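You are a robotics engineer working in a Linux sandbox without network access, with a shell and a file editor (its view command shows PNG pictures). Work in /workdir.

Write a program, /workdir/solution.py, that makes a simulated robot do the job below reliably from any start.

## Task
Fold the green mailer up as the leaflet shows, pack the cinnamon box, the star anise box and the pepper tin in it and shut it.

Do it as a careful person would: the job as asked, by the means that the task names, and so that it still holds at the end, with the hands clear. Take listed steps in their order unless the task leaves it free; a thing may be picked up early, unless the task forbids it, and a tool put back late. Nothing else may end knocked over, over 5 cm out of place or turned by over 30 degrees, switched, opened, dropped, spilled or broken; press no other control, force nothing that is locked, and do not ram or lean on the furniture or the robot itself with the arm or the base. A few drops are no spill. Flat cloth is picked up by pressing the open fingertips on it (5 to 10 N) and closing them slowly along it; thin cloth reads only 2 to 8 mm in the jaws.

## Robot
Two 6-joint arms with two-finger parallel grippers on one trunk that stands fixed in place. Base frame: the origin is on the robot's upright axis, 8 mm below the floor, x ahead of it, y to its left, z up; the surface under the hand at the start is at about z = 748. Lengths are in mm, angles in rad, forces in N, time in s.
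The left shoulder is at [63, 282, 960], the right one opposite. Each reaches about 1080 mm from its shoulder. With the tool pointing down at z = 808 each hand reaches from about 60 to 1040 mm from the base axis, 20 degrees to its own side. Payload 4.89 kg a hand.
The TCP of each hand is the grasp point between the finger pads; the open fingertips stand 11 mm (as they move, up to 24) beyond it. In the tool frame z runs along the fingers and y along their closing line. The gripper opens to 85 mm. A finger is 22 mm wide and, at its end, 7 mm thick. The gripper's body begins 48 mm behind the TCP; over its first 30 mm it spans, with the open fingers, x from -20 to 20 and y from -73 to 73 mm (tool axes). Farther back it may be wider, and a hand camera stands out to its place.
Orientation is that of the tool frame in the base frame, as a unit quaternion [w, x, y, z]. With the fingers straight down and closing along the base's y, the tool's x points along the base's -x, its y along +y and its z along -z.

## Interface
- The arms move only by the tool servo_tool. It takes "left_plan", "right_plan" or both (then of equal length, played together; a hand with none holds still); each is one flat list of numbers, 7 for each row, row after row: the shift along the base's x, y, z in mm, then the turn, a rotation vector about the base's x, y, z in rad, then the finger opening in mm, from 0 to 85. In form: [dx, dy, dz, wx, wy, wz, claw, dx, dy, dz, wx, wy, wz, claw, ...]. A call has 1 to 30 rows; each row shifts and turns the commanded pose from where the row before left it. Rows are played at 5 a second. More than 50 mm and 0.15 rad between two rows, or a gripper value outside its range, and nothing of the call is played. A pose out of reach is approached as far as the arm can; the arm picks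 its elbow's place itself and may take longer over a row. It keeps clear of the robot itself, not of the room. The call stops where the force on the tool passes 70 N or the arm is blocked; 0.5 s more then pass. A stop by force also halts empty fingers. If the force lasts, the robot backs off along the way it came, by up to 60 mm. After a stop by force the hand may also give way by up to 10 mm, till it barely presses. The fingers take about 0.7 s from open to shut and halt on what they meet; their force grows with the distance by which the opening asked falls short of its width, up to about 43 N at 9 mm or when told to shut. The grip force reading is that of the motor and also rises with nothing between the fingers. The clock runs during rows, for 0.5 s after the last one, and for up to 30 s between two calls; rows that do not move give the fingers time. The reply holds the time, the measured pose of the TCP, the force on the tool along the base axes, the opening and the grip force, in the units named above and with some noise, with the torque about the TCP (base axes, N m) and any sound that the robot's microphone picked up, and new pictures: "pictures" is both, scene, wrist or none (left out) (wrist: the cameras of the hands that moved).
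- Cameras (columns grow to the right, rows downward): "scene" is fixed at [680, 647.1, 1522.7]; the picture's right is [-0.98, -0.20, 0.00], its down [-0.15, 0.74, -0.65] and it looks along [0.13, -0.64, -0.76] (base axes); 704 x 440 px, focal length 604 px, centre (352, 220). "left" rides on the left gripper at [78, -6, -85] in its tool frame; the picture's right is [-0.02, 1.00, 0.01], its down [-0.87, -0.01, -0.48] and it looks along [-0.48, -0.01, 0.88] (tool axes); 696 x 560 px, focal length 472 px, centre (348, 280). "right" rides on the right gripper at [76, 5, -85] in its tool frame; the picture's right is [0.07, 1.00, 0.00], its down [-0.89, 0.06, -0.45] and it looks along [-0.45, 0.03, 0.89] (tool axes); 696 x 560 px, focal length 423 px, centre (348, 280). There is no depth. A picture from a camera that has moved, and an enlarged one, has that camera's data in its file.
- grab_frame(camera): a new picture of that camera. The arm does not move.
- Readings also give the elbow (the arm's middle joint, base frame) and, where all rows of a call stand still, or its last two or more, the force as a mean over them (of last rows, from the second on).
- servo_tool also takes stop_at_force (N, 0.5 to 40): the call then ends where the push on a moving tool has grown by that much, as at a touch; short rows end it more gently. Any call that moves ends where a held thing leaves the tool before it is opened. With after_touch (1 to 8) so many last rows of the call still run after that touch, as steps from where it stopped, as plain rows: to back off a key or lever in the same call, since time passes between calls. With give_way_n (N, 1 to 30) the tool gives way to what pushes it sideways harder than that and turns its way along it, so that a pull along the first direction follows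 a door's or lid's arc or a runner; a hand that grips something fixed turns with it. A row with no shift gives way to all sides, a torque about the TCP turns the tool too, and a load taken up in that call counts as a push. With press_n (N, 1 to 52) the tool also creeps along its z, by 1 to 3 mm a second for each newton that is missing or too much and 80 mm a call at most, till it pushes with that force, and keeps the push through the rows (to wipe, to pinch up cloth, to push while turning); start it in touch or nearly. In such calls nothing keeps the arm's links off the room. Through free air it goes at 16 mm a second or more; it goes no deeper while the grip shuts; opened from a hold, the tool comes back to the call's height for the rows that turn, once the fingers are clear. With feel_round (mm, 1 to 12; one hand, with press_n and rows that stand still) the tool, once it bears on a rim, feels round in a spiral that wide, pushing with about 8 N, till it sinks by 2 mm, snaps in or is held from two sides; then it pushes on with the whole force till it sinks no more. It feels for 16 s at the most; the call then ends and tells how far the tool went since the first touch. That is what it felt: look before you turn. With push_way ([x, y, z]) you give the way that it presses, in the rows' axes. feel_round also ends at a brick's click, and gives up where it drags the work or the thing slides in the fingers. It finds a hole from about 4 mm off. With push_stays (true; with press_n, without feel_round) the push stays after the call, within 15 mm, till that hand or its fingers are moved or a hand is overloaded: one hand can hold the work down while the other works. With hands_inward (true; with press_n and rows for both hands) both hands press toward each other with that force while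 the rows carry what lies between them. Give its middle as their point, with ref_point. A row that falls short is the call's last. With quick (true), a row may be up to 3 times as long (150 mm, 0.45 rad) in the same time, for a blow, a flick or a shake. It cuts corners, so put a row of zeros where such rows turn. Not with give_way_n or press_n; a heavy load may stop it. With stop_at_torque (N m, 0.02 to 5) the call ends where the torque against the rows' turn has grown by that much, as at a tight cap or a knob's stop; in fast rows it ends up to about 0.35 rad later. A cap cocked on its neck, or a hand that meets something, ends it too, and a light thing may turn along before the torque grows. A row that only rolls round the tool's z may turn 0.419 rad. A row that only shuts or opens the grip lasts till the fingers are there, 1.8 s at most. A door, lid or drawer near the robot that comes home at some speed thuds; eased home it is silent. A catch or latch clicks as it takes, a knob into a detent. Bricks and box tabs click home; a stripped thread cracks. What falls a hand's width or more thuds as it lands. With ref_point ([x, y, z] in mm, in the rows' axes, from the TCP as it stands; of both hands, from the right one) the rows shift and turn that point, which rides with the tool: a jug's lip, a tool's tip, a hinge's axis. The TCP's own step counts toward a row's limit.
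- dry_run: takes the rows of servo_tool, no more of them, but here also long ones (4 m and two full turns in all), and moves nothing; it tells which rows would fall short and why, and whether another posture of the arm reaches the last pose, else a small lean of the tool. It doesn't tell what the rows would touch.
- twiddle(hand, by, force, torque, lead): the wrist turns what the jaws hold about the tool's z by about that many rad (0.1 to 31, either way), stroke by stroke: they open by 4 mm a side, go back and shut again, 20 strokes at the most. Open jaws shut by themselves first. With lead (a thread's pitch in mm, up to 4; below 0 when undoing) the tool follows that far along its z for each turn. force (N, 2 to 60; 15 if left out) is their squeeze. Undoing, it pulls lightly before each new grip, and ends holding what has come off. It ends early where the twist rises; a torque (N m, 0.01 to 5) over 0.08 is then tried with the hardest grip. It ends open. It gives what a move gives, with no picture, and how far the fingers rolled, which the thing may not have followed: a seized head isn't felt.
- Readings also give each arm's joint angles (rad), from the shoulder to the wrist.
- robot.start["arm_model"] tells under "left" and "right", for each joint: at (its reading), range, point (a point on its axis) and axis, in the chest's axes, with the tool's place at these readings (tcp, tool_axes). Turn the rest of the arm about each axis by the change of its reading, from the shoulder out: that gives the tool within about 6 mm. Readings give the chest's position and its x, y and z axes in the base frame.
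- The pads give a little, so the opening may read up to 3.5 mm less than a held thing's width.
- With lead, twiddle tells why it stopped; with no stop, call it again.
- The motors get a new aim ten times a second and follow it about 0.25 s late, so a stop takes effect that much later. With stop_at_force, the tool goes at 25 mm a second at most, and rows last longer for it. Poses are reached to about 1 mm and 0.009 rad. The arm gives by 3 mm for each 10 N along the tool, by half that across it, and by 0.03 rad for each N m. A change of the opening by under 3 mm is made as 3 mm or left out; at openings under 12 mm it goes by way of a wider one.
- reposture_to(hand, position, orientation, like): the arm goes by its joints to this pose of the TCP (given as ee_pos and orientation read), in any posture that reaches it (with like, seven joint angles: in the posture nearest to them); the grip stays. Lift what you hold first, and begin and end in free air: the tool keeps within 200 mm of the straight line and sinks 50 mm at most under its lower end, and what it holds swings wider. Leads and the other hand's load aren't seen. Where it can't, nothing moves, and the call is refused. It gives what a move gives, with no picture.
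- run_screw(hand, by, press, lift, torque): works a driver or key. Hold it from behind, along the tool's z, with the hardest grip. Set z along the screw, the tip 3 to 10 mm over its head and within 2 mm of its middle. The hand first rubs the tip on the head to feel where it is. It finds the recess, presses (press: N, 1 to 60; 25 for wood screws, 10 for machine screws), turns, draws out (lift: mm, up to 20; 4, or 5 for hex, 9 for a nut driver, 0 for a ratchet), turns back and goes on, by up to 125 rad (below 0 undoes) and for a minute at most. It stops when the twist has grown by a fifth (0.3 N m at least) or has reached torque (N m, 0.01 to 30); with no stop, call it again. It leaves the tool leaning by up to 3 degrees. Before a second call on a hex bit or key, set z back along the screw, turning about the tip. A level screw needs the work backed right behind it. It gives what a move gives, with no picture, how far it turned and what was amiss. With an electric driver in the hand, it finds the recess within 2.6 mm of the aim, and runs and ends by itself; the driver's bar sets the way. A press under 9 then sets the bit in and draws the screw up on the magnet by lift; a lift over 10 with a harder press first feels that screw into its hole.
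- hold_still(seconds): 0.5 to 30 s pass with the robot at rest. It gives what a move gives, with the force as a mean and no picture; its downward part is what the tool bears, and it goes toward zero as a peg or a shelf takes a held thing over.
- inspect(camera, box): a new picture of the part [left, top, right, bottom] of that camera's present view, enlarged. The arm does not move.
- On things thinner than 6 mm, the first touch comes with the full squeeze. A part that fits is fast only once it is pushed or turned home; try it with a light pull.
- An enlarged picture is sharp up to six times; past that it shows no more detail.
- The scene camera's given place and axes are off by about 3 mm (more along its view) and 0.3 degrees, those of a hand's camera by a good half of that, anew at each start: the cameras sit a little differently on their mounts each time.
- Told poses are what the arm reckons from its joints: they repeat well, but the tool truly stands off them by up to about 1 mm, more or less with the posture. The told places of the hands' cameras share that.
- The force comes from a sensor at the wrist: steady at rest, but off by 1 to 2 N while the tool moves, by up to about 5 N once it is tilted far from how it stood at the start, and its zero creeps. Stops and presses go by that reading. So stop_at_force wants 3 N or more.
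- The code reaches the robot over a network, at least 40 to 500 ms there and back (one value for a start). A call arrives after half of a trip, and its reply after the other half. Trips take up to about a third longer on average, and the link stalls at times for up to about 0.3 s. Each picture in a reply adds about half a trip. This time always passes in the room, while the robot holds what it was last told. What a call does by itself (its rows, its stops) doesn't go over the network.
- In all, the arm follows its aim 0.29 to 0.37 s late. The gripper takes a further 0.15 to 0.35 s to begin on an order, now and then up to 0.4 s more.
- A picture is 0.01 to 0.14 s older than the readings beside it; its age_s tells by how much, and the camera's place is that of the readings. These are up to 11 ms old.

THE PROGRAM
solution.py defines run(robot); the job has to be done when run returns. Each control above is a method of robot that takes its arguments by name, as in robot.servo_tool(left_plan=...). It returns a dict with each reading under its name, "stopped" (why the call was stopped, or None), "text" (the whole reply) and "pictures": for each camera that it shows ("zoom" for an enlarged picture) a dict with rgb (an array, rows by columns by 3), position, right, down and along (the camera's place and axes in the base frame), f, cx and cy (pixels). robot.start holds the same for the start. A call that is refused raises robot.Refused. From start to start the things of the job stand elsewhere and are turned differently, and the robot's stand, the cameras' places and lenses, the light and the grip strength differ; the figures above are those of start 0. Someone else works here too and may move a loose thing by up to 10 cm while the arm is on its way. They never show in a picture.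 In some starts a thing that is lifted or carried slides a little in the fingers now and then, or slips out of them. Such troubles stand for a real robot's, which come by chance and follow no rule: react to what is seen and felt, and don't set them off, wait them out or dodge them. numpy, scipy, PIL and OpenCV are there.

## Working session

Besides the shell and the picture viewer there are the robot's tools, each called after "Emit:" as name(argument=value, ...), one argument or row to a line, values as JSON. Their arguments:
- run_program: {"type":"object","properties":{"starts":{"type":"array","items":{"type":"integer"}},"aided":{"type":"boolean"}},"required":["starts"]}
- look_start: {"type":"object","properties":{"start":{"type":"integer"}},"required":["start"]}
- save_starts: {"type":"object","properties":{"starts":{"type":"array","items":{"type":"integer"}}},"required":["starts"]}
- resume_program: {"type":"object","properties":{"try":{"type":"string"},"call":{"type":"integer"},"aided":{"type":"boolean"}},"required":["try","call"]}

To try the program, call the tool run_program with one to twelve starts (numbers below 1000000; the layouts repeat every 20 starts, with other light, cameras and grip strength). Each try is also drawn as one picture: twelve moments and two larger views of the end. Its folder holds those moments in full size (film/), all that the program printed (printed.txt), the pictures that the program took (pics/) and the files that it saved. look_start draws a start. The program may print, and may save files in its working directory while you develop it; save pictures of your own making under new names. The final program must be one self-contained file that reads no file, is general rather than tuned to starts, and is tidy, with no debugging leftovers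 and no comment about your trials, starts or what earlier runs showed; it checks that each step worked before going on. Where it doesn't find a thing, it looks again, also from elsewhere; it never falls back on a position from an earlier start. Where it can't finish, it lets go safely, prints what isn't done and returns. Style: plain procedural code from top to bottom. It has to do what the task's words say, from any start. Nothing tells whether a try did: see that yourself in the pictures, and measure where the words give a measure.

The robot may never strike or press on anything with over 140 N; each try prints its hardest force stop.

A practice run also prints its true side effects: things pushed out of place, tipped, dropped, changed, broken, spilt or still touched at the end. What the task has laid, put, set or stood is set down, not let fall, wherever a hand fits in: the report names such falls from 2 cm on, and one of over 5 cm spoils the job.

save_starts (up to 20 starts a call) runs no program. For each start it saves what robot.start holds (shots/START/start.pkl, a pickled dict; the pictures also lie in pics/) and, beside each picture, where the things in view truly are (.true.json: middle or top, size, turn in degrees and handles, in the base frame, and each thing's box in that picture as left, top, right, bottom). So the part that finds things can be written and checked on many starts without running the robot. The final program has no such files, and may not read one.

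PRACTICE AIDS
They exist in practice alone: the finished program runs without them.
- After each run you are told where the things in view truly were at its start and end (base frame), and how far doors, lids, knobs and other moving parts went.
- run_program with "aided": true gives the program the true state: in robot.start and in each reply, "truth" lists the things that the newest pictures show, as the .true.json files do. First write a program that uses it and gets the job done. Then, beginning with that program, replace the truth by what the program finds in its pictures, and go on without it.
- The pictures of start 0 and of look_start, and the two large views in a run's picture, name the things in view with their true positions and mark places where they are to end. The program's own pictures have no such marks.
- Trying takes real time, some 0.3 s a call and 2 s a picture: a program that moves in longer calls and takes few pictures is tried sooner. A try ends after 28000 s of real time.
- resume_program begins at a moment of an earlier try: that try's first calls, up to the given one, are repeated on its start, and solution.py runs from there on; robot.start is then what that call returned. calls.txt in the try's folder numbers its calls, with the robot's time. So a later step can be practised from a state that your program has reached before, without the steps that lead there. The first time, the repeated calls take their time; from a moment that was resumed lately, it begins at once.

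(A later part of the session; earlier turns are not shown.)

View /workdir/runs/077_start241/film.png

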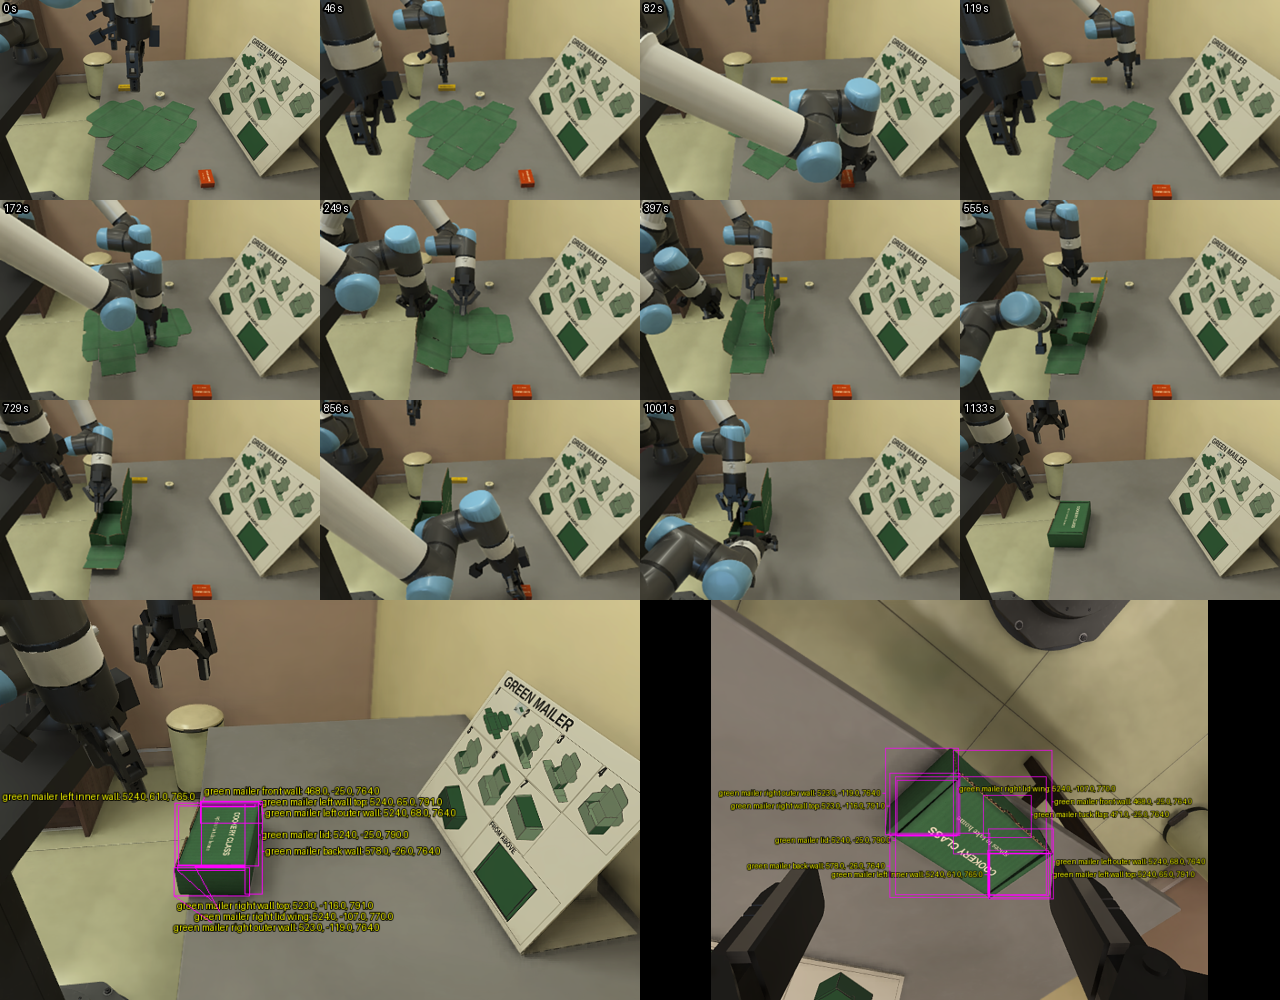

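Emit:
run_program(
  starts=[254,255,256,257,258,259],
)

```text
start 254: the program ran to its end; ended at 338 s after 136 calls; force stops 0; side effects: none; picture: runs/078_start254/film.png
truly, at the start (base frame, mm): green mailer middle [662.0, 26.0, 732.0], turned -88.0 degrees; cinnamon box middle [748.0, -293.0, 740.0], turned 147.0 degrees; green mailer inside top [667.0, 26.0, 733.0], turned -88.0 degrees; star anise box middle [857.0, 236.0, 739.0], turned -5.0 degrees; pepper tin middle [625.0, 286.0, 739.0], turned 14.0 degrees; green mailer right inner wall middle [668.0, -168.0, 732.0], turned to -0.0 degrees (shut 90.0, open 0.0); green mailer right wall top middle [667.0, -134.0, 732.0], turned to -0.0 degrees (shut 90.0, open 0.0); green mailer right outer wall middle [666.0, -100.0, 732.0], turned to -0.0 degrees (shut 90.0, open 0.0); green mailer right front ear middle [582.0, -92.0, 732.0], turned to -0.0 degrees (shut 90.0, open 0.0); green mailer right back ear middle [749.0, -87.0, 732.0], turned to 0.0 degrees (shut 90.0, open 0.0); green mailer right lid wing middle [834.0, -76.0, 732.0], turned to 0.0 degrees (shut 90.0, open 0.0); green mailer left inner wall middle [656.0, 220.0, 732.0], turned to -0.0 degrees (shut 90.0, open 0.0); green mailer left front ear middle [575.0, 139.0, 732.0], turned to -0.0 degrees (shut 90.0, open 0.0); green mailer left wall top middle [657.0, 187.0, 732.0], turned to -0.0 degrees (shut 90.0, open 0.0); green mailer front wall middle [578.0, 24.0, 732.0], turned to 0.0 degrees (shut 90.0, open 0.0); green mailer back wall middle [747.0, 29.0, 732.0], turned to -0.0 degrees (shut 90.0, open 0.0)
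truly, at the end (base frame, mm): green mailer middle [662.0, 22.0, 746.0], turned -89.0 degrees; cinnamon box middle [837.0, -285.0, 740.0], turned 180.0 degrees; green mailer inside top [667.0, 22.0, 746.0], turned -89.0 degrees; star anise box middle [837.0, 310.0, 739.0], turned 0.0 degrees; pepper tin middle [698.0, 370.0, 739.0], turned 14.0 degrees; green mailer right front ear middle [598.0, -95.0, 785.0], turned to 0.0 degrees (shut 90.0, open 0.0); green mailer left front ear middle [593.0, 136.0, 785.0], turned to -1.3 degrees (shut 90.0, open 0.0); green mailer front wall middle [595.0, 21.0, 786.0], turned to 46.5 degrees (shut 90.0, open 0.0); green mailer left wall top middle [660.0, 182.0, 746.0], turned to -0.0 degrees (shut 90.0, open 0.0); green mailer left inner wall middle [659.0, 216.0, 747.0], turned to -0.0 degrees (shut 90.0, open 0.0); green mailer right wall top middle [665.0, -139.0, 747.0], turned to -0.0 degrees (shut 90.0, open 0.0); green mailer right inner wall middle [666.0, -172.0, 747.0], turned to -0.0 degrees (shut 90.0, open 0.0); green mailer left outer wall middle [660.0, 148.0, 746.0], turned to 0.8 degrees (shut 90.0, open 0.0); green mailer right outer wall middle [665.0, -105.0, 746.0], turned to 0.8 degrees (shut 90.0, open 0.0); green mailer left back ear middle [742.0, 139.0, 732.0], turned to 0.7 degrees (shut 90.0, open 0.0); green mailer right back ear middle [746.0, -92.0, 732.0], turned to 0.2 degrees (shut 90.0, open 0.0)
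truly, parts that move: green mailer right inner wall turns from 90 (shut) to 0 (open) degrees: -0 at the start, -0 to -0 on the way, -0 at the end; green mailer right wall top turns from 90 (shut) to 0 (open) degrees: -0 at the start, -0 to -0 on the way, -0 at the end; green mailer right outer wall turns from 90 (shut) to 0 (open) degrees: -0 at the start, -0 to 2.4 on the way, 0.8 at the end; green mailer right front ear turns from 90 (shut) to 0 (open) degrees: -0 at the start, -0 to -0 on the way, 0 at the end; green mailer right back ear turns from 90 (shut) to 0 (open) degrees: 0 at the start, 0 to 0.2 on the way, 0.2 at the end; green mailer right lid wing turns from 90 (shut) to 0 (open) degrees: 0 at the start, 0 to 0 on the way, 0 at the end; green mailer left inner wall turns from 90 (shut) to 0 (open) degrees: -0 at the start, -0 to -0 on the way, -0 at the end; green mailer left front ear turns from 90 (shut) to 0 (open) degrees: -0 at the start, -1.3 to -0 on the way, -1.3 at the end
Stopped, since the tries to crease the back wall failed. Not done: crease the back wall, raise the lid, make room for the hands, stand the back up, stand the front up, fold the right ears in, fold the left ears in, lift the left side, raise the left side, roll and lock the left side, lift the right side, raise the right side, roll and lock the right side, pack the star anise box, pack the pepper tin, pack the cinnamon box, fold the right wing, fold the tuck flap, fold both wings in, shut the lid

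start 255: the program ran to its end; ended at 1027 s after 432 calls; force stops 0; side effects: none; picture: runs/078_start255/film.png
truly, at the start (base frame, mm): green mailer middle [434.0, -64.0, 734.0], turned -93.0 degrees; cinnamon box middle [566.0, 238.0, 742.0], turned 101.0 degrees; green mailer inside top [438.0, -65.0, 736.0], turned -93.0 degrees; star anise box middle [513.0, 370.0, 741.0], turned -126.0 degrees; pepper tin middle [419.0, -296.0, 741.0], turned -52.0 degrees; green mailer right lid wing middle [583.0, -170.0, 734.0], turned to 0.0 degrees (shut 90.0, open 0.0); green mailer right back ear middle [505.0, -177.0, 734.0], turned to 0.0 degrees (shut 90.0, open 0.0); green mailer lid middle [588.0, -73.0, 734.0], turned to -0.0 degrees (shut 90.0, open 0.0); green mailer tuck flap middle [661.0, -77.0, 734.0], turned to -0.0 degrees (shut 90.0, open 0.0); green mailer back wall middle [512.0, -69.0, 734.0], turned to -0.0 degrees (shut 90.0, open 0.0); green mailer right outer wall middle [427.0, -181.0, 734.0], turned to -0.0 degrees (shut 90.0, open 0.0); green mailer right wall top middle [426.0, -211.0, 734.0], turned to -0.0 degrees (shut 90.0, open 0.0); green mailer right inner wall middle [424.0, -240.0, 734.0], turned to -0.0 degrees (shut 90.0, open 0.0); green mailer left lid wing middle [594.0, 24.0, 734.0], turned to 0.0 degrees (shut 90.0, open 0.0); mailer leaflet middle [822.0, 5.0, 865.0], turned -92.0 degrees; green mailer left back ear middle [516.0, 40.0, 734.0], turned to 0.0 degrees (shut 90.0, open 0.0)
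truly, at the end (base frame, mm): green mailer middle [460.0, -25.0, 734.0], turned -87.0 degrees; green mailer left wall top middle [455.0, 61.0, 787.0], turned to 94.0 degrees (shut 90.0, open 0.0); green mailer right wall top middle [464.0, -111.0, 787.0], turned to 94.2 degrees (shut 90.0, open 0.0); green mailer left lid wing middle [457.0, 52.0, 766.0], turned to 92.4 degrees (shut 90.0, open 0.0); green mailer left outer wall middle [455.0, 65.0, 761.0], turned to 89.5 degrees (shut 90.0, open 0.0); green mailer right lid wing middle [465.0, -102.0, 766.0], turned to 92.8 degrees (shut 90.0, open 0.0); green mailer right outer wall middle [464.0, -114.0, 761.0], turned to 89.5 degrees (shut 90.0, open 0.0); green mailer left inner wall middle [455.0, 57.0, 761.0], turned to 85.2 degrees (shut 90.0, open 0.0); green mailer right inner wall middle [464.0, -107.0, 761.0], turned to 85.0 degrees (shut 90.0, open 0.0); green mailer lid middle [460.0, -25.0, 785.0], turned to 91.5 degrees (shut 90.0, open 0.0); green mailer front wall middle [408.0, -28.0, 761.0], turned to 89.3 degrees (shut 90.0, open 0.0); green mailer tuck flap middle [411.0, -28.0, 760.0], turned to 88.0 degrees (shut 90.0, open 0.0); green mailer back wall middle [511.0, -22.0, 761.0], turned to 91.2 degrees (shut 90.0, open 0.0)
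truly, parts that move: green mailer right lid wing turns from 90 (shut) to 0 (open) degrees: 0 at the start, 0 to 172 on the way, 92.8 at the end; green mailer right back ear turns from 90 (shut) to 0 (open) degrees: 0 at the start, -51.8 to 172 on the way, 89.4 at the end; green mailer lid turns from 90 (shut) to 0 (open) degrees: -0 at the start, -26.2 to 91.5 on the way, 91.5 at the end; green mailer tuck flap turns from 90 (shut) to 0 (open) degrees: -0 at the start, -0.4 to 112.6 on the way, 88 at the end; green mailer back wall turns from 90 (shut) to 0 (open) degrees: -0 at the start, -0 to 154.1 on the way, 91.2 at the end; green mailer right outer wall turns from 90 (shut) to 0 (open) degrees: -0 at the start, -0.1 to 90.9 on the way, 89.5 at the end; green mailer right wall top turns from 90 (shut) to 0 (open) degrees: -0 at the start, -0 to 98.1 on the way, 94.2 at the end; green mailer right inner wall turns from 90 (shut) to 0 (open) degrees: -0 at the start, -0 to 101.5 on the way, 85 at the end

start 256: the program ran to its end; ended at 617 s after 243 calls; force stops 0; side effects: none; picture: runs/078_start256/film.png
truly, at the start (base frame, mm): green mailer middle [417.0, -52.0, 741.0], turned -52.0 degrees; cinnamon box middle [390.0, 239.0, 749.0], turned -177.0 degrees; green mailer inside top [420.0, -49.0, 742.0], turned -52.0 degrees; star anise box middle [317.0, -290.0, 749.0], turned 76.0 degrees; pepper tin middle [527.0, 253.0, 748.0], turned 102.0 degrees; green mailer right inner wall middle [532.0, -200.0, 741.0], turned to -0.0 degrees (shut 90.0, open 0.0); green mailer right wall top middle [511.0, -173.0, 741.0], turned to -0.0 degrees (shut 90.0, open 0.0); green mailer right outer wall middle [489.0, -145.0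, 741.0], turned to -0.0 degrees (shut 90.0, open 0.0); green mailer right front ear middle [414.0, -190.0, 741.0], turned to -0.0 degrees (shut 90.0, open 0.0); green mailer right back ear middle [551.0, -83.0, 741.0], turned to 0.0 degrees (shut 90.0, open 0.0); green mailer right lid wing middle [616.0, -21.0, 741.0], turned to 0.0 degrees (shut 90.0, open 0.0); green mailer front wall middle [347.0, -107.0, 741.0], turned to 0.0 degrees (shut 90.0, open 0.0); green mailer back wall middle [487.0, 3.0, 741.0], turned to -0.0 degrees (shut 90.0, open 0.0); green mailer left lid wing middle [495.0, 134.0, 741.0], turned to 0.0 degrees (shut 90.0, open 0.0); green mailer tuck flap middle [621.0, 108.0, 741.0], turned to -0.0 degrees (shut 90.0, open 0.0); mailer leaflet middle [776.0, 30.0, 872.0], turned -91.0 degrees
truly, at the end (base frame, mm): green mailer middle [465.0, -17.0, 741.0], turned -91.0 degrees; cinnamon box middle [625.0, 315.0, 749.0], turned -180.0 degrees; green mailer inside top [469.0, -17.0, 742.0], turned -91.0 degrees; star anise box middle [627.0, -295.0, 749.0], turned 0.0 degrees; pepper tin middle [527.0, 360.0, 748.0], turned 101.0 degrees; green mailer right lid wing middle [552.0, -117.0, 856.0], turned to 1.3 degrees (shut 90.0, open 0.0); green mailer left lid wing middle [556.0, 79.0, 856.0], turned to 0.4 degrees (shut 90.0, open 0.0); green mailer tuck flap middle [577.0, -19.0, 936.0], turned to 0.0 degrees (shut 90.0, open 0.0); green mailer left front ear middle [432.0, 64.0, 773.0], turned to 93.6 degrees (shut 90.0, open 0.0); green mailer right front ear middle [429.0, -97.0, 773.0], turned to 93.7 degrees (shut 90.0, open 0.0); green mailer right back ear middle [505.0, -98.0, 777.0], turned to 95.3 degrees (shut 90.0, open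 0.0); green mailer left back ear middle [508.0, 62.0, 777.0], turned to 95.7 degrees (shut 90.0, open 0.0); green mailer lid middle [554.0, -19.0, 856.0], turned to -0.1 degrees (shut 90.0, open 0.0); green mailer right wall top middle [462.0, -170.0, 741.0], turned to 0.1 degrees (shut 90.0, open 0.0); green mailer right inner wall middle [461.0, -205.0, 741.0], turned to 0.1 degrees (shut 90.0, open 0.0); green mailer left wall top middle [468.0, 136.0, 741.0], turned to -0.4 degrees (shut 90.0, open 0.0)
truly, parts that move: green mailer right inner wall turns from 90 (shut) to 0 (open) degrees: -0 at the start, -0 to 0.1 on the way, 0.1 at the end; green mailer right wall top turns from 90 (shut) to 0 (open) degrees: -0 at the start, -0 to 0.1 on the way, 0.1 at the end; green mailer right outer wall turns from 90 (shut) to 0 (open) degrees: -0 at the start, -0 to 1 on the way, 0 at the end; green mailer right front ear turns from 90 (shut) to 0 (open) degrees: -0 at the start, -18.7 to 172 on the way, 93.7 at the end; green mailer right back ear turns from 90 (shut) to 0 (open) degrees: 0 at the start, -43.3 to 172 on the way, 95.3 at the end; green mailer right lid wing turns from 90 (shut) to 0 (open) degrees: 0 at the start, 0 to 8 on the way, 1.3 at the end; green mailer front wall turns from 90 (shut) to 0 (open) degrees: 0 at the start, 0 to 144.6 on the way, 86.8 at the end; green mailer back wall turns from 90 (shut) to 0 (open) degrees: -0 at the start, -0 to 151.8 on the way, 74.3 at the end
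Trouble in trying to lift the left side: the mailer slipped in the fingers
Trouble in trying to lift the left side: the mailer slipped in the fingers
Trouble in trying to lift the left side: the mailer slipped in the fingers
Stopped, since the tries to lift the left side failed. Not done: lift the left side, raise the left side, roll and lock the left side, lift the right side, raise the right side, roll and lock the right side, pack the star anise box, pack the pepper tin, pack the cinnamon box, fold the right wing, fold the tuck flap, fold both wings in, shut the lid

start 257: the program ran to its end; ended at 1221 s after 470 calls; force stops 0; side effects: none; picture: runs/078_start257/film.png
truly, at the start (base frame, mm): green mailer middle [760.0, 12.0, 734.0], turned -160.0 degrees; cinnamon box middle [926.0, 184.0, 742.0], turned 139.0 degrees; green mailer inside top [762.0, 8.0, 735.0], turned -160.0 degrees; star anise box middle [528.0, -204.0, 741.0], turned 165.0 degrees; pepper tin middle [840.0, 263.0, 742.0], turned 31.0 degrees; green mailer right lid wing middle [722.0, -177.0, 734.0], turned to 0.0 degrees (shut 90.0, open 0.0); green mailer right front ear middle [628.0, 52.0, 734.0], turned to -0.0 degrees (shut 90.0, open 0.0); green mailer tuck flap middle [841.0, -217.0, 734.0], turned to -0.0 degrees (shut 90.0, open 0.0); green mailer right back ear middle [683.0, -102.0, 734.0], turned to 0.0 degrees (shut 90.0, open 0.0); green mailer front wall middle [732.0, 90.0, 734.0], turned to 0.0 degrees (shut 90.0, open 0.0); green mailer lid middle [815.0, -144.0, 734.0], turned to -0.0 degrees (shut 90.0, open 0.0); green mailer right wall top middle [619.0, -38.0, 734.0], turned to -0.0 degrees (shut 90.0, open 0.0); green mailer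 right inner wall middle [590.0, -49.0, 734.0], turned to -0.0 degrees (shut 90.0, open 0.0); green mailer right outer wall middle [648.0, -28.0, 734.0], turned to -0.0 degrees (shut 90.0, open 0.0); green mailer back wall middle [788.0, -67.0, 734.0], turned to -0.0 degrees (shut 90.0, open 0.0); green mailer left front ear middle [837.0, 126.0, 734.0], turned to -0.0 degrees (shut 90.0, open 0.0)
truly, at the end (base frame, mm): green mailer left wall top middle [699.0, 69.0, 790.0], turned to 89.3 degrees (shut 90.0, open 0.0); green mailer right wall top middle [703.0, -106.0, 790.0], turned to 90.7 degrees (shut 90.0, open 0.0); green mailer left lid wing middle [700.0, 60.0, 768.0], turned to 93.2 degrees (shut 90.0, open 0.0); green mailer left outer wall middle [699.0, 72.0, 762.0], turned to 89.5 degrees (shut 90.0, open 0.0); green mailer right lid wing middle [704.0, -96.0, 768.0], turned to 94.0 degrees (shut 90.0, open 0.0); green mailer right outer wall middle [703.0, -109.0, 762.0], turned to 89.5 degrees (shut 90.0, open 0.0); green mailer left inner wall middle [700.0, 65.0, 763.0], turned to 90.0 degrees (shut 90.0, open 0.0); green mailer right inner wall middle [703.0, -102.0, 762.0], turned to 88.6 degrees (shut 90.0, open 0.0); green mailer front wall middle [646.0, -20.0, 761.0], turned to 89.3 degrees (shut 90.0, open 0.0); green mailer lid middle [702.0, -18.0, 788.0], turned to 90.6 degrees (shut 90.0, open 0.0); green mailer tuck flap middle [649.0, -20.0, 762.0], turned to 88.9 degrees (shut 90.0, open 0.0); green mailer back wall middle [756.0, -17.0, 762.0], turned to 91.1 degrees (shut 90.0, open 0.0)
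truly, parts that move: green mailer right lid wing turns from 90 (shut) to 0 (open) degrees: 0 at the start, 0 to 172 on the way, 94 at the end; green mailer right front ear turns from 90 (shut) to 0 (open) degrees: -0 at the start, -12.6 to 172 on the way, 89.5 at the end; green mailer tuck flap turns from 90 (shut) to 0 (open) degrees: -0 at the start, -0 to 121.3 on the way, 88.9 at the end; green mailer right back ear turns from 90 (shut) to 0 (open) degrees: 0 at the start, -46.5 to 172 on the way, 89.5 at the end; green mailer front wall turns from 90 (shut) to 0 (open) degrees: 0 at the start, 0 to 142.3 on the way, 89.3 at the end; green mailer lid turns from 90 (shut) to 0 (open) degrees: -0 at the start, -28.3 to 90.6 on the way, 90.6 at the end; green mailer right wall top turns from 90 (shut) to 0 (open) degrees: -0 at the start, -0 to 98.1 on the way, 90.7 at the end; green mailer right inner wall turns from 90 (shut) to 0 (open) degrees: -0 at the start, -0 to 99.6 on the way, 88.6 at the end

start 258: the program ran to its end; ended at 1097 s after 457 calls; force stops 0; side effects: none; picture: runs/078_start258/film.png
truly, at the start (base frame, mm): green mailer middle [381.0, -8.0, 735.0], turned -80.0 degrees; cinnamon box middle [308.0, 247.0, 743.0], turned -21.0 degrees; green mailer inside top [385.0, -7.0, 736.0], turned -80.0 degrees; star anise box middle [500.0, 264.0, 743.0], turned -19.0 degrees; pepper tin middle [419.0, -268.0, 742.0], turned -146.0 degrees; green mailer right back ear middle [474.0, -97.0, 735.0], turned to 0.0 degrees (shut 90.0, open 0.0); green mailer right lid wing middle [548.0, -72.0, 735.0], turned to 0.0 degrees (shut 90.0, open 0.0); green mailer right inner wall middle [411.0, -175.0, 735.0],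 turned to -0.0 degrees (shut 90.0, open 0.0); green mailer right wall top middle [406.0, -147.0, 735.0], turned to -0.0 degrees (shut 90.0, open 0.0); green mailer right outer wall middle [400.0, -117.0, 735.0], turned to -0.0 degrees (shut 90.0, open 0.0); green mailer left lid wing middle [516.0, 109.0, 735.0], turned to 0.0 degrees (shut 90.0, open 0.0); green mailer lid middle [532.0, 19.0, 735.0], turned to -0.0 degrees (shut 90.0, open 0.0); green mailer back wall middle [457.0, 5.0, 735.0], turned to -0.0 degrees (shut 90.0, open 0.0); green mailer right front ear middle [324.0, -123.0, 735.0], turned to -0.0 degrees (shut 90.0, open 0.0); green mailer tuck flap middle [603.0, 31.0, 735.0], turned to -0.0 degrees (shut 90.0, open 0.0); green mailer left back ear middle [438.0, 107.0, 735.0], turned to 0.0 degrees (shut 90.0, open 0.0)
truly, at the end (base frame, mm): green mailer right wall top middle [464.0, -84.0, 787.0], turned to 94.3 degrees (shut 90.0, open 0.0); green mailer left wall top middle [467.0, 78.0, 787.0], turned to 94.3 degrees (shut 90.0, open 0.0); green mailer right lid wing middle [465.0, -75.0, 767.0], turned to 93.3 degrees (shut 90.0, open 0.0); green mailer right outer wall middle [464.0, -88.0, 761.0], turned to 89.5 degrees (shut 90.0, open 0.0); green mailer left lid wing middle [468.0, 69.0, 767.0], turned to 92.9 degrees (shut 90.0, open 0.0); green mailer left outer wall middle [467.0, 82.0, 761.0], turned to 89.5 degrees (shut 90.0, open 0.0); green mailer right inner wall middle [464.0, -80.0, 762.0], turned to 84.9 degrees (shut 90.0, open 0.0); green mailer left inner wall middle [467.0, 75.0, 762.0], turned to 84.9 degrees (shut 90.0, open 0.0); green mailer lid middle [466.0, -3.0, 786.0], turned to 91.0 degrees (shut 90.0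, open 0.0); green mailer tuck flap middle [417.0, -2.0, 761.0], turned to 88.5 degrees (shut 90.0, open 0.0); green mailer front wall middle [414.0, -2.0, 761.0], turned to 89.5 degrees (shut 90.0, open 0.0); green mailer back wall middle [516.0, -4.0, 761.0], turned to 90.9 degrees (shut 90.0, open 0.0)
truly, parts that move: green mailer right back ear turns from 90 (shut) to 0 (open) degrees: 0 at the start, -43.2 to 172 on the way, 89.4 at the end; green mailer right lid wing turns from 90 (shut) to 0 (open) degrees: 0 at the start, 0 to 172 on the way, 93.3 at the end; green mailer right inner wall turns from 90 (shut) to 0 (open) degrees: -0 at the start, -0 to 100.4 on the way, 84.9 at the end; green mailer right wall top turns from 90 (shut) to 0 (open) degrees: -0 at the start, -0 to 98.2 on the way, 94.3 at the end; green mailer right outer wall turns from 90 (shut) to 0 (open) degrees: -0 at the start, -0.1 to 90.9 on the way, 89.5 at the end; green mailer left lid wing turns from 90 (shut) to 0 (open) degrees: 0 at the start, 0 to 172 on the way, 92.9 at the end; green mailer lid turns from 90 (shut) to 0 (open) degrees: -0 at the start, -29.6 to 91 on the way, 91 at the end; green mailer back wall turns from 90 (shut) to 0 (open) degrees: -0 at the start, -0 to 151.8 on the way, 90.9 at the end

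start 259: the program ran to its end; ended at 1032 s after 456 calls; force stops 0; side effects: none; picture: runs/078_start259/film.png
truly, at the start (base frame, mm): green mailer middle [494.0, -29.0, 745.0], turned -101.0 degrees; cinnamon box middle [372.0, -318.0, 752.0], turned -6.0 degrees; green mailer inside top [499.0, -30.0, 747.0], turned -101.0 degrees; star anise box middle [662.0, 318.0, 752.0], turned 53.0 degrees; pepper tin middle [712.0, 132.0, 752.0], turned 137.0 degrees; green mailer left inner wall middle [530.0, 159.0, 745.0], turned to -0.0 degrees (shut 90.0, open 0.0); green mailer right inner wall middle [459.0, -216.0, 745.0], turned to -0.0 degrees (shut 90.0, open 0.0); green mailer right back ear middle [556.0, -158.0, 745.0], turned to 0.0 degrees (shut 90.0, open 0.0); green mailer left wall top middle [524.0, 127.0, 745.0], turned to -0.0 degrees (shut 90.0, open 0.0); green mailer right wall top middle [465.0, -184.0, 745.0], turned to -0.0 degrees (shut 90.0, open 0.0); green mailer right lid wing middle [642.0, -164.0, 745.0], turned to 0.0 degrees (shut 90.0, open 0.0); green mailer right outer wall middle [471.0, -152.0, 745.0], turned to -0.0 degrees (shut 90.0, open 0.0); green mailer left outer wall middle [518.0, 94.0, 745.0], turned to -0.0 degrees (shut 90.0, open 0.0); green mailer left back ear middle [599.0, 70.0, 745.0], turned to 0.0 degrees (shut 90.0, open 0.0); green mailer left lid wing middle [681.0, 44.0, 745.0], turned to 0.0 degrees (shut 90.0, open 0.0); green mailer left front ear middle [433.0, 101.0, 745.0], turned to -0.0 degrees (shut 90.0, open 0.0)
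truly, at the end (base frame, mm): green mailer left wall top middle [461.0, 68.0, 805.0], turned to 93.0 degrees (shut 90.0, open 0.0); green mailer right wall top middle [461.0, -116.0, 805.0], turned to 93.0 degrees (shut 90.0, open 0.0); green mailer left lid wing middle [462.0, 59.0, 781.0], turned to 92.3 degrees (shut 90.0, open 0.0); green mailer right lid wing middle [462.0, -107.0, 781.0], turned to 91.7 degrees (shut 90.0, open 0.0); green mailer left outer wall middle [461.0, 72.0, 775.0], turned to 89.6 degrees (shut 90.0, open 0.0); green mailer right outer wall middle [461.0, -119.0, 775.0], turned to 89.6 degrees (shut 90.0, open 0.0); green mailer left inner wall middle [461.0, 65.0, 775.0], turned to 86.4 degrees (shut 90.0, open 0.0); green mailer right inner wall middle [461.0, -112.0, 775.0], turned to 86.3 degrees (shut 90.0, open 0.0); green mailer lid middle [462.0, -24.0, 803.0], turned to 91.4 degrees (shut 90.0, open 0.0); green mailer front wall middle [405.0, -24.0, 775.0], turned to 89.4 degrees (shut 90.0, open 0.0); green mailer tuck flap middle [408.0, -24.0, 774.0], turned to 88.1 degrees (shut 90.0, open 0.0); green mailer back wall middle [516.0, -23.0, 775.0], turned to 91.0 degrees (shut 90.0, open 0.0)
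truly, parts that move: green mailer left inner wall turns from 90 (shut) to 0 (open) degrees: -0 at the start, -0 to 108.9 on the way, 86.4 at the end; green mailer right inner wall turns from 90 (shut) to 0 (open) degrees: -0 at the start, -0 to 109.4 on the way, 86.3 at the end; green mailer right back ear turns from 90 (shut) to 0 (open) degrees: 0 at the start, -50.2 to 172 on the way, 89.5 at the end; green mailer left wall top turns from 90 (shut) to 0 (open) degrees: -0 at the start, -0.5 to 98.6 on the way, 93 at the end; green mailer right wall top turns from 90 (shut) to 0 (open) degrees: -0 at the start, -0 to 98.4 on the way, 93 at the end; green mailer right lid wing turns from 90 (shut) to 0 (open) degrees: 0 at the start, 0 to 172 on the way, 91.7 at the end; green mailer right outer wall turns from 90 (shut) to 0 (open) degrees: -0 at the start, -0 to 90.9 on the way, 89.6 at the end; green mailer left outer wall turns from 90 (shut) to 0 (open) degrees: -0 at the start, -0.1 to 90.8 on the way, 89.6 at the end
```

View /workdir/runs/078_start254/film.png

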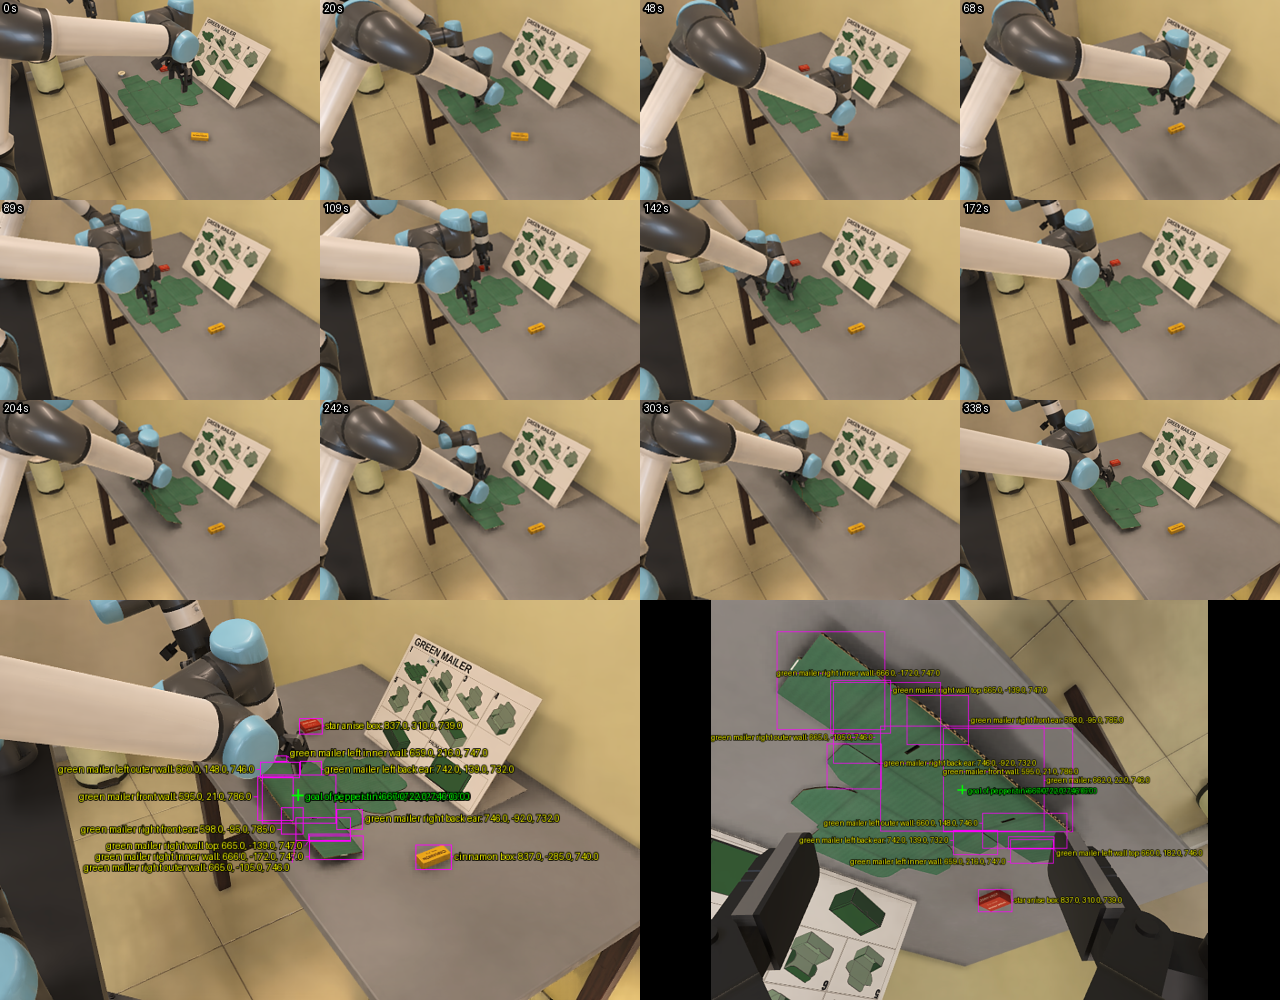

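View /workdir/runs/078_start256/film.png

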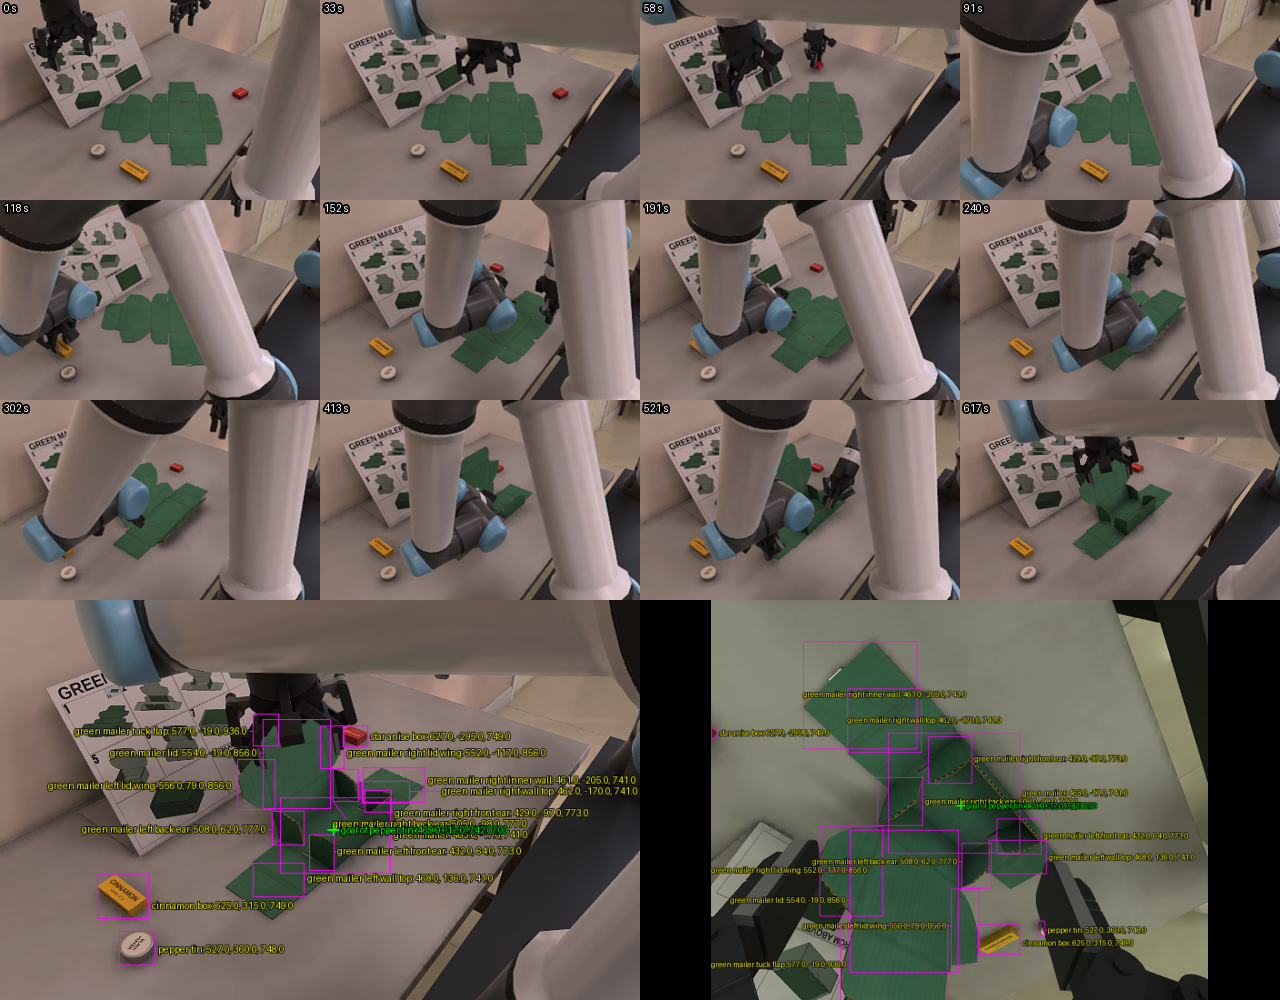

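```bash
cd /workdir; wc -l src/*.py; cat src/a_head.py src/b_*.py
```

```text
  139 src/a_head.py
  186 src/b_motion.py
  242 src/c_vision.py
  115 src/d_place.py
  253 src/e_spices.py
  357 src/f_fold.py
   66 src/g_run.py
 1358 total
"""Folds the green mailer as its leaflet shows, packs the three spices in it and shuts it.

Most places are given in the mailer's frame: its origin lies on the table under the middle of the
base, X points to the right, Y toward the lid and Z up. The base is 2a long and 2b wide, the walls
are H high. A side s is 1 for right and -1 for left. Lengths are in mm, angles in degrees.
A pose is (TCP position, tool axes, opening) in the robot's base frame.
"""
import re

import cv2
import numpy as np
from scipy.spatial.transform import Rotation

X, Y, Z = np.eye(3)
SIDES = {1: 'right', -1: 'left'}
HINGES = ['front wall', 'back wall', 'lid', 'tuck flap'] + [
    f'{side} {part}' for side in SIDES.values()
    for part in ('front ear', 'back ear', 'outer wall', 'wall top', 'inner wall', 'lid wing')]
WINGS = {s: f'{side} lid wing' for s, side in SIDES.items()}
ANISE, TIN, CINNAMON = 'star anise box', 'pepper tin', 'cinnamon box'
LOOKS = {ANISE: ('red', 52, 40), TIN: ('bright', 46, 46), CINNAMON: ('yellow', 75, 30)}
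MOUNTING = {(side, k): spread for side in SIDES.values() for k, spread in enumerate([2, 2, 3, 0.2, 0.2, 0.2])}
BLANK = {'x': 30, 'y': 30, 'yaw': 10, 'a': 8, 'b': 5, 'H': 5, **MOUNTING}
FINGERTIPS = np.array([[x * i, y * j, z] for x, y, z in ((11, 6.5, 0), (6.5, 12.5, -7))
                       for i in (1, -1) for j in (1, -1)])

link = {}    # the robot, its last reply and what it has heard
aim = {}     # the commanded pose of each hand
holds = {}   # the height of the fingertips of a hand that holds the mailer down
box = {}     # the mailer's place, sizes and hinge angles, and the hand cameras' mounting errors
site = {}    # where the mailer is to stand while it is folded
spices = {}  # the place and size of each spice
table = {}   # the first pictures of the table, and points that are known to lie on it


# ---------------------------------------------------------------- geometry

def unit(v):
    return np.asarray(v, float) / np.linalg.norm(v)


def cs(angle):
    """Cosine and sine."""
    return np.cos(np.radians(angle)), np.sin(np.radians(angle))


def toward(s, angle):
    """The direction that rises by an angle from pointing out to a side."""
    return cs(angle)[0] * s * X + cs(angle)[1] * Z


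def rot(axis, angle):
    return cv2.Rodrigues(axis * np.radians(angle))[0]


def wrap(angle, period=360):
    return (angle + period / 2) % period - period / 2


def on_side(s, **angles):
    return {f"{SIDES[s]} {part.replace('_', ' ')}": angle for part, angle in angles.items()}


def sizes():
    return box['a'], box['b'], box['H']


def frame(thing):
    return np.array([thing['x'], thing['y'], thing['z']]), rot(Z, thing['yaw'])


def to_base(points, thing):
    origin, axes = frame(thing)
    return origin + np.asarray(points, float) @ axes.T


def from_base(points, thing):
    origin, axes = frame(thing)
    return (points - origin) @ axes


def panels(a, b, H):
    """The flat blank: name, parent, outward direction, distance of the hinge, outline."""
    wall, lid, flap, wing = a - 3.6, a - 11, a - 16.5, H - 9.5
    y1 = b + H
    y2 = y1 + 2 * b - 3.5
    y3 = y2 + H - 6
    x1, x2, x3 = a + H, a + H + 7.3, a + 2 * H + 5.2

    def across(half):
        return half + [(-x, y) for x, y in half[::-1]]

    def along(half):
        return half + [(x, -y) for x, y in half[::-1]]

    ear = np.array([(wall, b + 2), (wall + b - 5, b + 2), (wall + b - 5, y1 - 17),
                    (wall + 24, y1 - 3.5), (wall, y1 - 2)])
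    result = [('base', None, Y, 0, across([(a, -b), (a, b)])),
              ('front wall', 'base', -Y, b, across([(wall, -b), (wall, -y1)])),
              ('back wall', 'base', Y, b, across([(wall, b), (wall, y1)])),
              ('lid', 'back wall', Y, y1, across([(lid, y1), (lid, y2)])),
              ('tuck flap', 'lid', Y, y2, across([(flap, y2), (flap, y3 - 20), (flap - 20, y3)]))]
    for s, side in SIDES.items():
        for part, parent, hinge, outline in (
                ('front ear', 'front wall', wall, ear * [1, -1]),
                ('back ear', 'back wall', wall, ear),
                ('lid wing', 'lid', lid, [(lid, y1), (lid + 8, y1 + 15), (lid + 20, y1 + 28),
                                          (lid + wing, y1 + wing), (lid + wing, y2 - 23), (lid, y2 - 6)]),
                ('outer wall', 'base', a, along([(a, b + 1.3), (x1, b + 1.3)])),
                ('wall top', f'{side} outer wall', x1, along([(x1, b - 2.7), (x2, b - 2.7)])),
                ('inner wall', f'{side} wall top', x2, along([(x2, b - 2.7), (x3, b - 6)]))):
            result.append((f'{side} {part}', parent, s * X, hinge, np.multiply(outline, [s, 1])))
    return result


def mailer_faces(mailer):
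    """The outlines of the card's panels in the base frame, folded by the hinge angles."""
    origin, axes = frame(mailer)
    placed, faces = {None: (origin + 1.5 * Z, axes)}, []
    for name, parent, out, distance, outline in panels(mailer['a'], mailer['b'], mailer['H']):
        origin, axes = placed[parent]
        folded = axes @ rot(np.array([out[1], -out[0], 0]), mailer.get(name, 0))
        placed[name] = origin + (axes - folded) @ out * distance, folded
        faces.append(placed[name][0] + outline @ folded[:, :2].T)
    return faces


def carton_faces(carton):
    half = [carton['length'] / 2, carton['width'] / 2, carton['height']]
    corners = to_base([np.multiply((x, y, z), half) for z in (0, 1)
                       for x, y in ((1, 1), (1, -1), (-1, -1), (-1, 1))], carton)
    return [corners[4:]] + [corners[[i, (i + 1) % 4, (i + 1) % 4 + 4, i + 4]] for i in range(4)]


def tin_faces(tin):
    c, n = cs(np.arange(0, 360, 15))
    return [to_base(np.c_[c, n, 0 * c] * tin['width'] / 2 + tin['height'] * Z, tin)]


# ---------------------------------------------------------------- moving

def call(control, **arguments):
    reply = link['reply'] = getattr(link['robot'], control)(**arguments)
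    link['clicks'] += len(re.findall(r'heard:.*click', reply['text']))
    return reply


def reading(s, name):
    return np.array(link['reply'][f'{SIDES[s]}_{name}'], float)


def measured(s):
    axes = Rotation.from_quat(np.roll(reading(s, 'orientation'), -1)).as_matrix()
    return reading(s, 'ee_pos'), axes, float(np.clip(reading(s, 'gripper_width'), 0, 85))


def force(s):
    return reading(s, 'ft_force') @ frame(box)[1]


def finger_length(opening):
    """How far the fingertips stand beyond the TCP."""
    return np.sqrt(57.5 ** 2 - (opening / 2 - 5.5) ** 2) - 33


def fingertips(s):
    """Where the middle between a hand's fingertips is, in the mailer's frame."""
    position, axes, opening = measured(s)
    return from_base(position + axes[:, 2] * finger_length(opening), box)


def from_shoulder(s, place):
    """The way, seen from above, from the upright axis of an arm to a place."""
    return (place - [60, -s * 420, 0]) * [1, 1, 0]


def strain(s, pose):
    """How far a pose takes the wrist too near to the arm's upright axis or too far from it."""
    distance = np.linalg.norm(from_shoulder(s, pose[0] - 245 * pose[1][:, 2]))
    return max(300 - distance, distance - 885, 0)


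def tool(s, out, back, camera):
    """Tool axes of a hand that leans outward and backward, its camera outside (0) or in front (-90)."""
    z = -unit([s * np.tan(np.radians(out)), np.tan(np.radians(back)), 1])
    c, n = cs(camera)
    x = Rotation.align_vectors([z], [-Z])[0].apply([s * c, n, 0])
    return np.column_stack([x, np.cross(z, x), z])


def at(tips, axes, opening=0, thing=box):
    """The pose that puts the middle between the fingertips at a place in a thing's frame."""
    axes = frame(thing)[1] @ axes
    return to_base(tips, thing) - axes[:, 2] * finger_length(opening), axes, opening


def viewing(s, target, distance, camera=-90, out=0, back=25):
    """The pose from which a hand's camera looks at a point of the base frame; far points are seen aslant."""
    axes = rot(Z, -90) @ tool(s, out, back - np.interp(target[0], [450, 900], [0, 30]), camera)
    return target - axes @ ([77, 0, -85] + distance * np.array([-0.47, 0, 0.88])), axes, 85


def shifted(s, shift):
    return aim[s][0] + frame(box)[1] @ shift, aim[s][1], aim[s][2]


def opened(s, opening):
    return aim[s][0], aim[s][1], opening


def extent(axes, direction):
    """How far the shut fingertips reach in a direction."""
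    return (FINGERTIPS @ (direction @ axes)).max()


def behind(hinge, flat, upright, angle, radius, axes):
    """The pose in which the shut fingertips touch the back of a panel folded by an angle."""
    c, n = cs(angle)
    way = c * upright - n * flat
    tips = hinge + radius * (c * flat + n * upright) - way * (1.5 + extent(axes, way))
    tips[2] = max(tips[2], 1.5 + extent(axes, -Z))
    return at(tips, axes)


def move(ways, step=45, wait=0, carrying=False, restarts=5, **options):
    """Takes one hand or both through their poses, in rows of at most step mm, then waits some rows.
    Gives False where an awaited touch or the loss of a carried thing has cut the way short."""
    ways = {s: way if isinstance(way, list) else [way] for s, way in ways.items()}
    rows, last = [], {s: aim[s] for s in ways}
    for leg in range(max(map(len, ways.values()))):
        goal = {s: way[min(leg, len(way) - 1)] for s, way in ways.items()}
        change = {s: np.r_[goal[s][0] - last[s][0], Rotation.from_matrix(goal[s][1] @ last[s][1].T).as_rotvec()]
                  for s in ways}
        count = 1 + int(max(max(np.linalg.norm(c[:3]) / step, np.linalg.norm(c[3:]) / 0.14) for c in change.values()))
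        rows += [(leg, {s: [*change[s] / count, goal[s][2]] for s in ways})] * count
        last = goal
    rows += [(leg, {s: [0] * 6 + [last[s][2]] for s in ways})] * wait
    for first in range(0, len(rows), 30):
        part = rows[first:first + 30]
        reply = call('servo_tool', **{f'{SIDES[s]}_plan': [float(v) for _, row in part for v in row[s]] for s in ways},
                     **options)
        stopped = reply['stopped']
        if not stopped and 'out of reach' not in reply['text']:
            continue
        remaining = {s: [aim[s]] for s in SIDES}
        for s in SIDES:
            aim[s] = measured(s)[:2] + (last.get(s, aim[s])[2],)
        if stopped and 'left the tool' in stopped and restarts:
            if carrying:
                return False
            leg = part[:int(re.search(r'row (\d+)', stopped + ' row 30')[1])][-1][0]
            remaining.update({s: way[min(leg, len(way) - 1):] for s, way in ways.items()})
            return move(remaining, step, wait, restarts=restarts - 1, **options)
        if stopped and 'stop_at_force' in options:
            return False
        if stopped or max(np.linalg.norm(aim[s][0] - last[s][0]) for s in ways) > 20:
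            raise RuntimeError(stopped or 'a pose is out of reach')
        return True
    aim.update(last)
    if any(fingertips(s)[2] < height - 4.5 for s, height in holds.items()):
        raise RuntimeError('the mailer slipped in the fingers')
    return True


def snapshots(sides):
    return [picture for s in sides for picture in pictures_of(link['robot'].grab_frame(camera=SIDES[s]))]


def press(places, newtons):
    """Presses fingertips on the flat card; places holds (x, y, tool axes, opening) for each hand."""
    move({s: at([x, y, 9 + extent(axes, -Z)], axes, opening) for s, (x, y, axes, opening) in places.items()},
         step=25, wait=2)
    unloaded = {s: force(s)[2] for s in places}
    depth = dict.fromkeys(places, min(12, 5 + newtons / 4))
    for _ in range(5):
        move({s: shifted(s, -depth[s] * Z) for s in places}, step=2, wait=2)
        missing = {s: newtons + unloaded[s] - force(s)[2] for s in places}
        if max(missing.values()) < 3:
            return
        depth = {s: np.clip(missing[s] / 2.8, 0, 10) for s in places}
    if max(missing.values()) > newtons / 2:
        raise RuntimeError('the fingers found nothing to press on')


def prise(s, hinge, out, length, axes, newtons, angle):
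    """Lifts a flat panel by pushing on its cut edge while the other hand holds the card against that."""
    def edge(fold, radius, lower=3):
        c, n = cs(fold)
        return at(hinge + (radius * c + 1.5 * n + 11) * out + (radius * n - 1.5 * c - lower) * Z, axes)

    move({s: at(hinge + (length + 17) * out + 6 * Z, axes)}, step=25, wait=2)
    unloaded = force(s)
    move({s: [edge(0, length + 6, -1.2), edge(0, length + 1, -1.2), edge(0, length + 1)]}, step=1.5)
    depth, more = 0, 4
    for _ in range(6):
        depth += more
        move({s: edge(0, length - depth), -s: shifted(-s, 0.8 * more * out)}, step=2, wait=2)
        missing = newtons - (force(s) - unloaded) @ out
        if missing < 2:
            break
        more = min(4, missing / 3.5)
    move({s: [edge(fold, length - depth + 3 * cs(fold)[1]) for fold in np.linspace(0, angle, 9)[1:]]}, step=4, wait=2)
    move({s: [edge(angle, length + 8), edge(angle - 10, length + 18)], -s: shifted(-s, -0.8 * depth * out)}, step=6)


def withdraw():
    """Sets down and lets go of whatever is held, and draws both hands back as far as they will go."""
    order = sorted(SIDES, key=lambda s: s in holds)
    holds.clear()
    for s in order:
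        try:
            if reading(s, 'gripper_width') > aim[s][2] + 1.2 > 20:
                move({s: shifted(s, -fingertips(s)[2] * Z)}, step=5, stop_at_force=4)
            if fingertips(s)[2] < 2 * box['H'] + 2 * box['b']:
                move({s: opened(s, min(measured(s)[2] + 25, 85))}, wait=3)
                move({s: (aim[s][0] - 70 * measured(s)[1][:, 2], *aim[s][1:])}, step=10, wait=2)
        except (RuntimeError, link['robot'].Refused) as trouble:
            print(f'Trouble in drawing the {SIDES[s]} hand back: {trouble}')
        aim[s] = measured(s)[:2] + (aim[s][2],)


def rise(sides, height):
    move({s: shifted(s, max(height - fingertips(s)[2], 0) * Z) for s in sides}, step=15)
```

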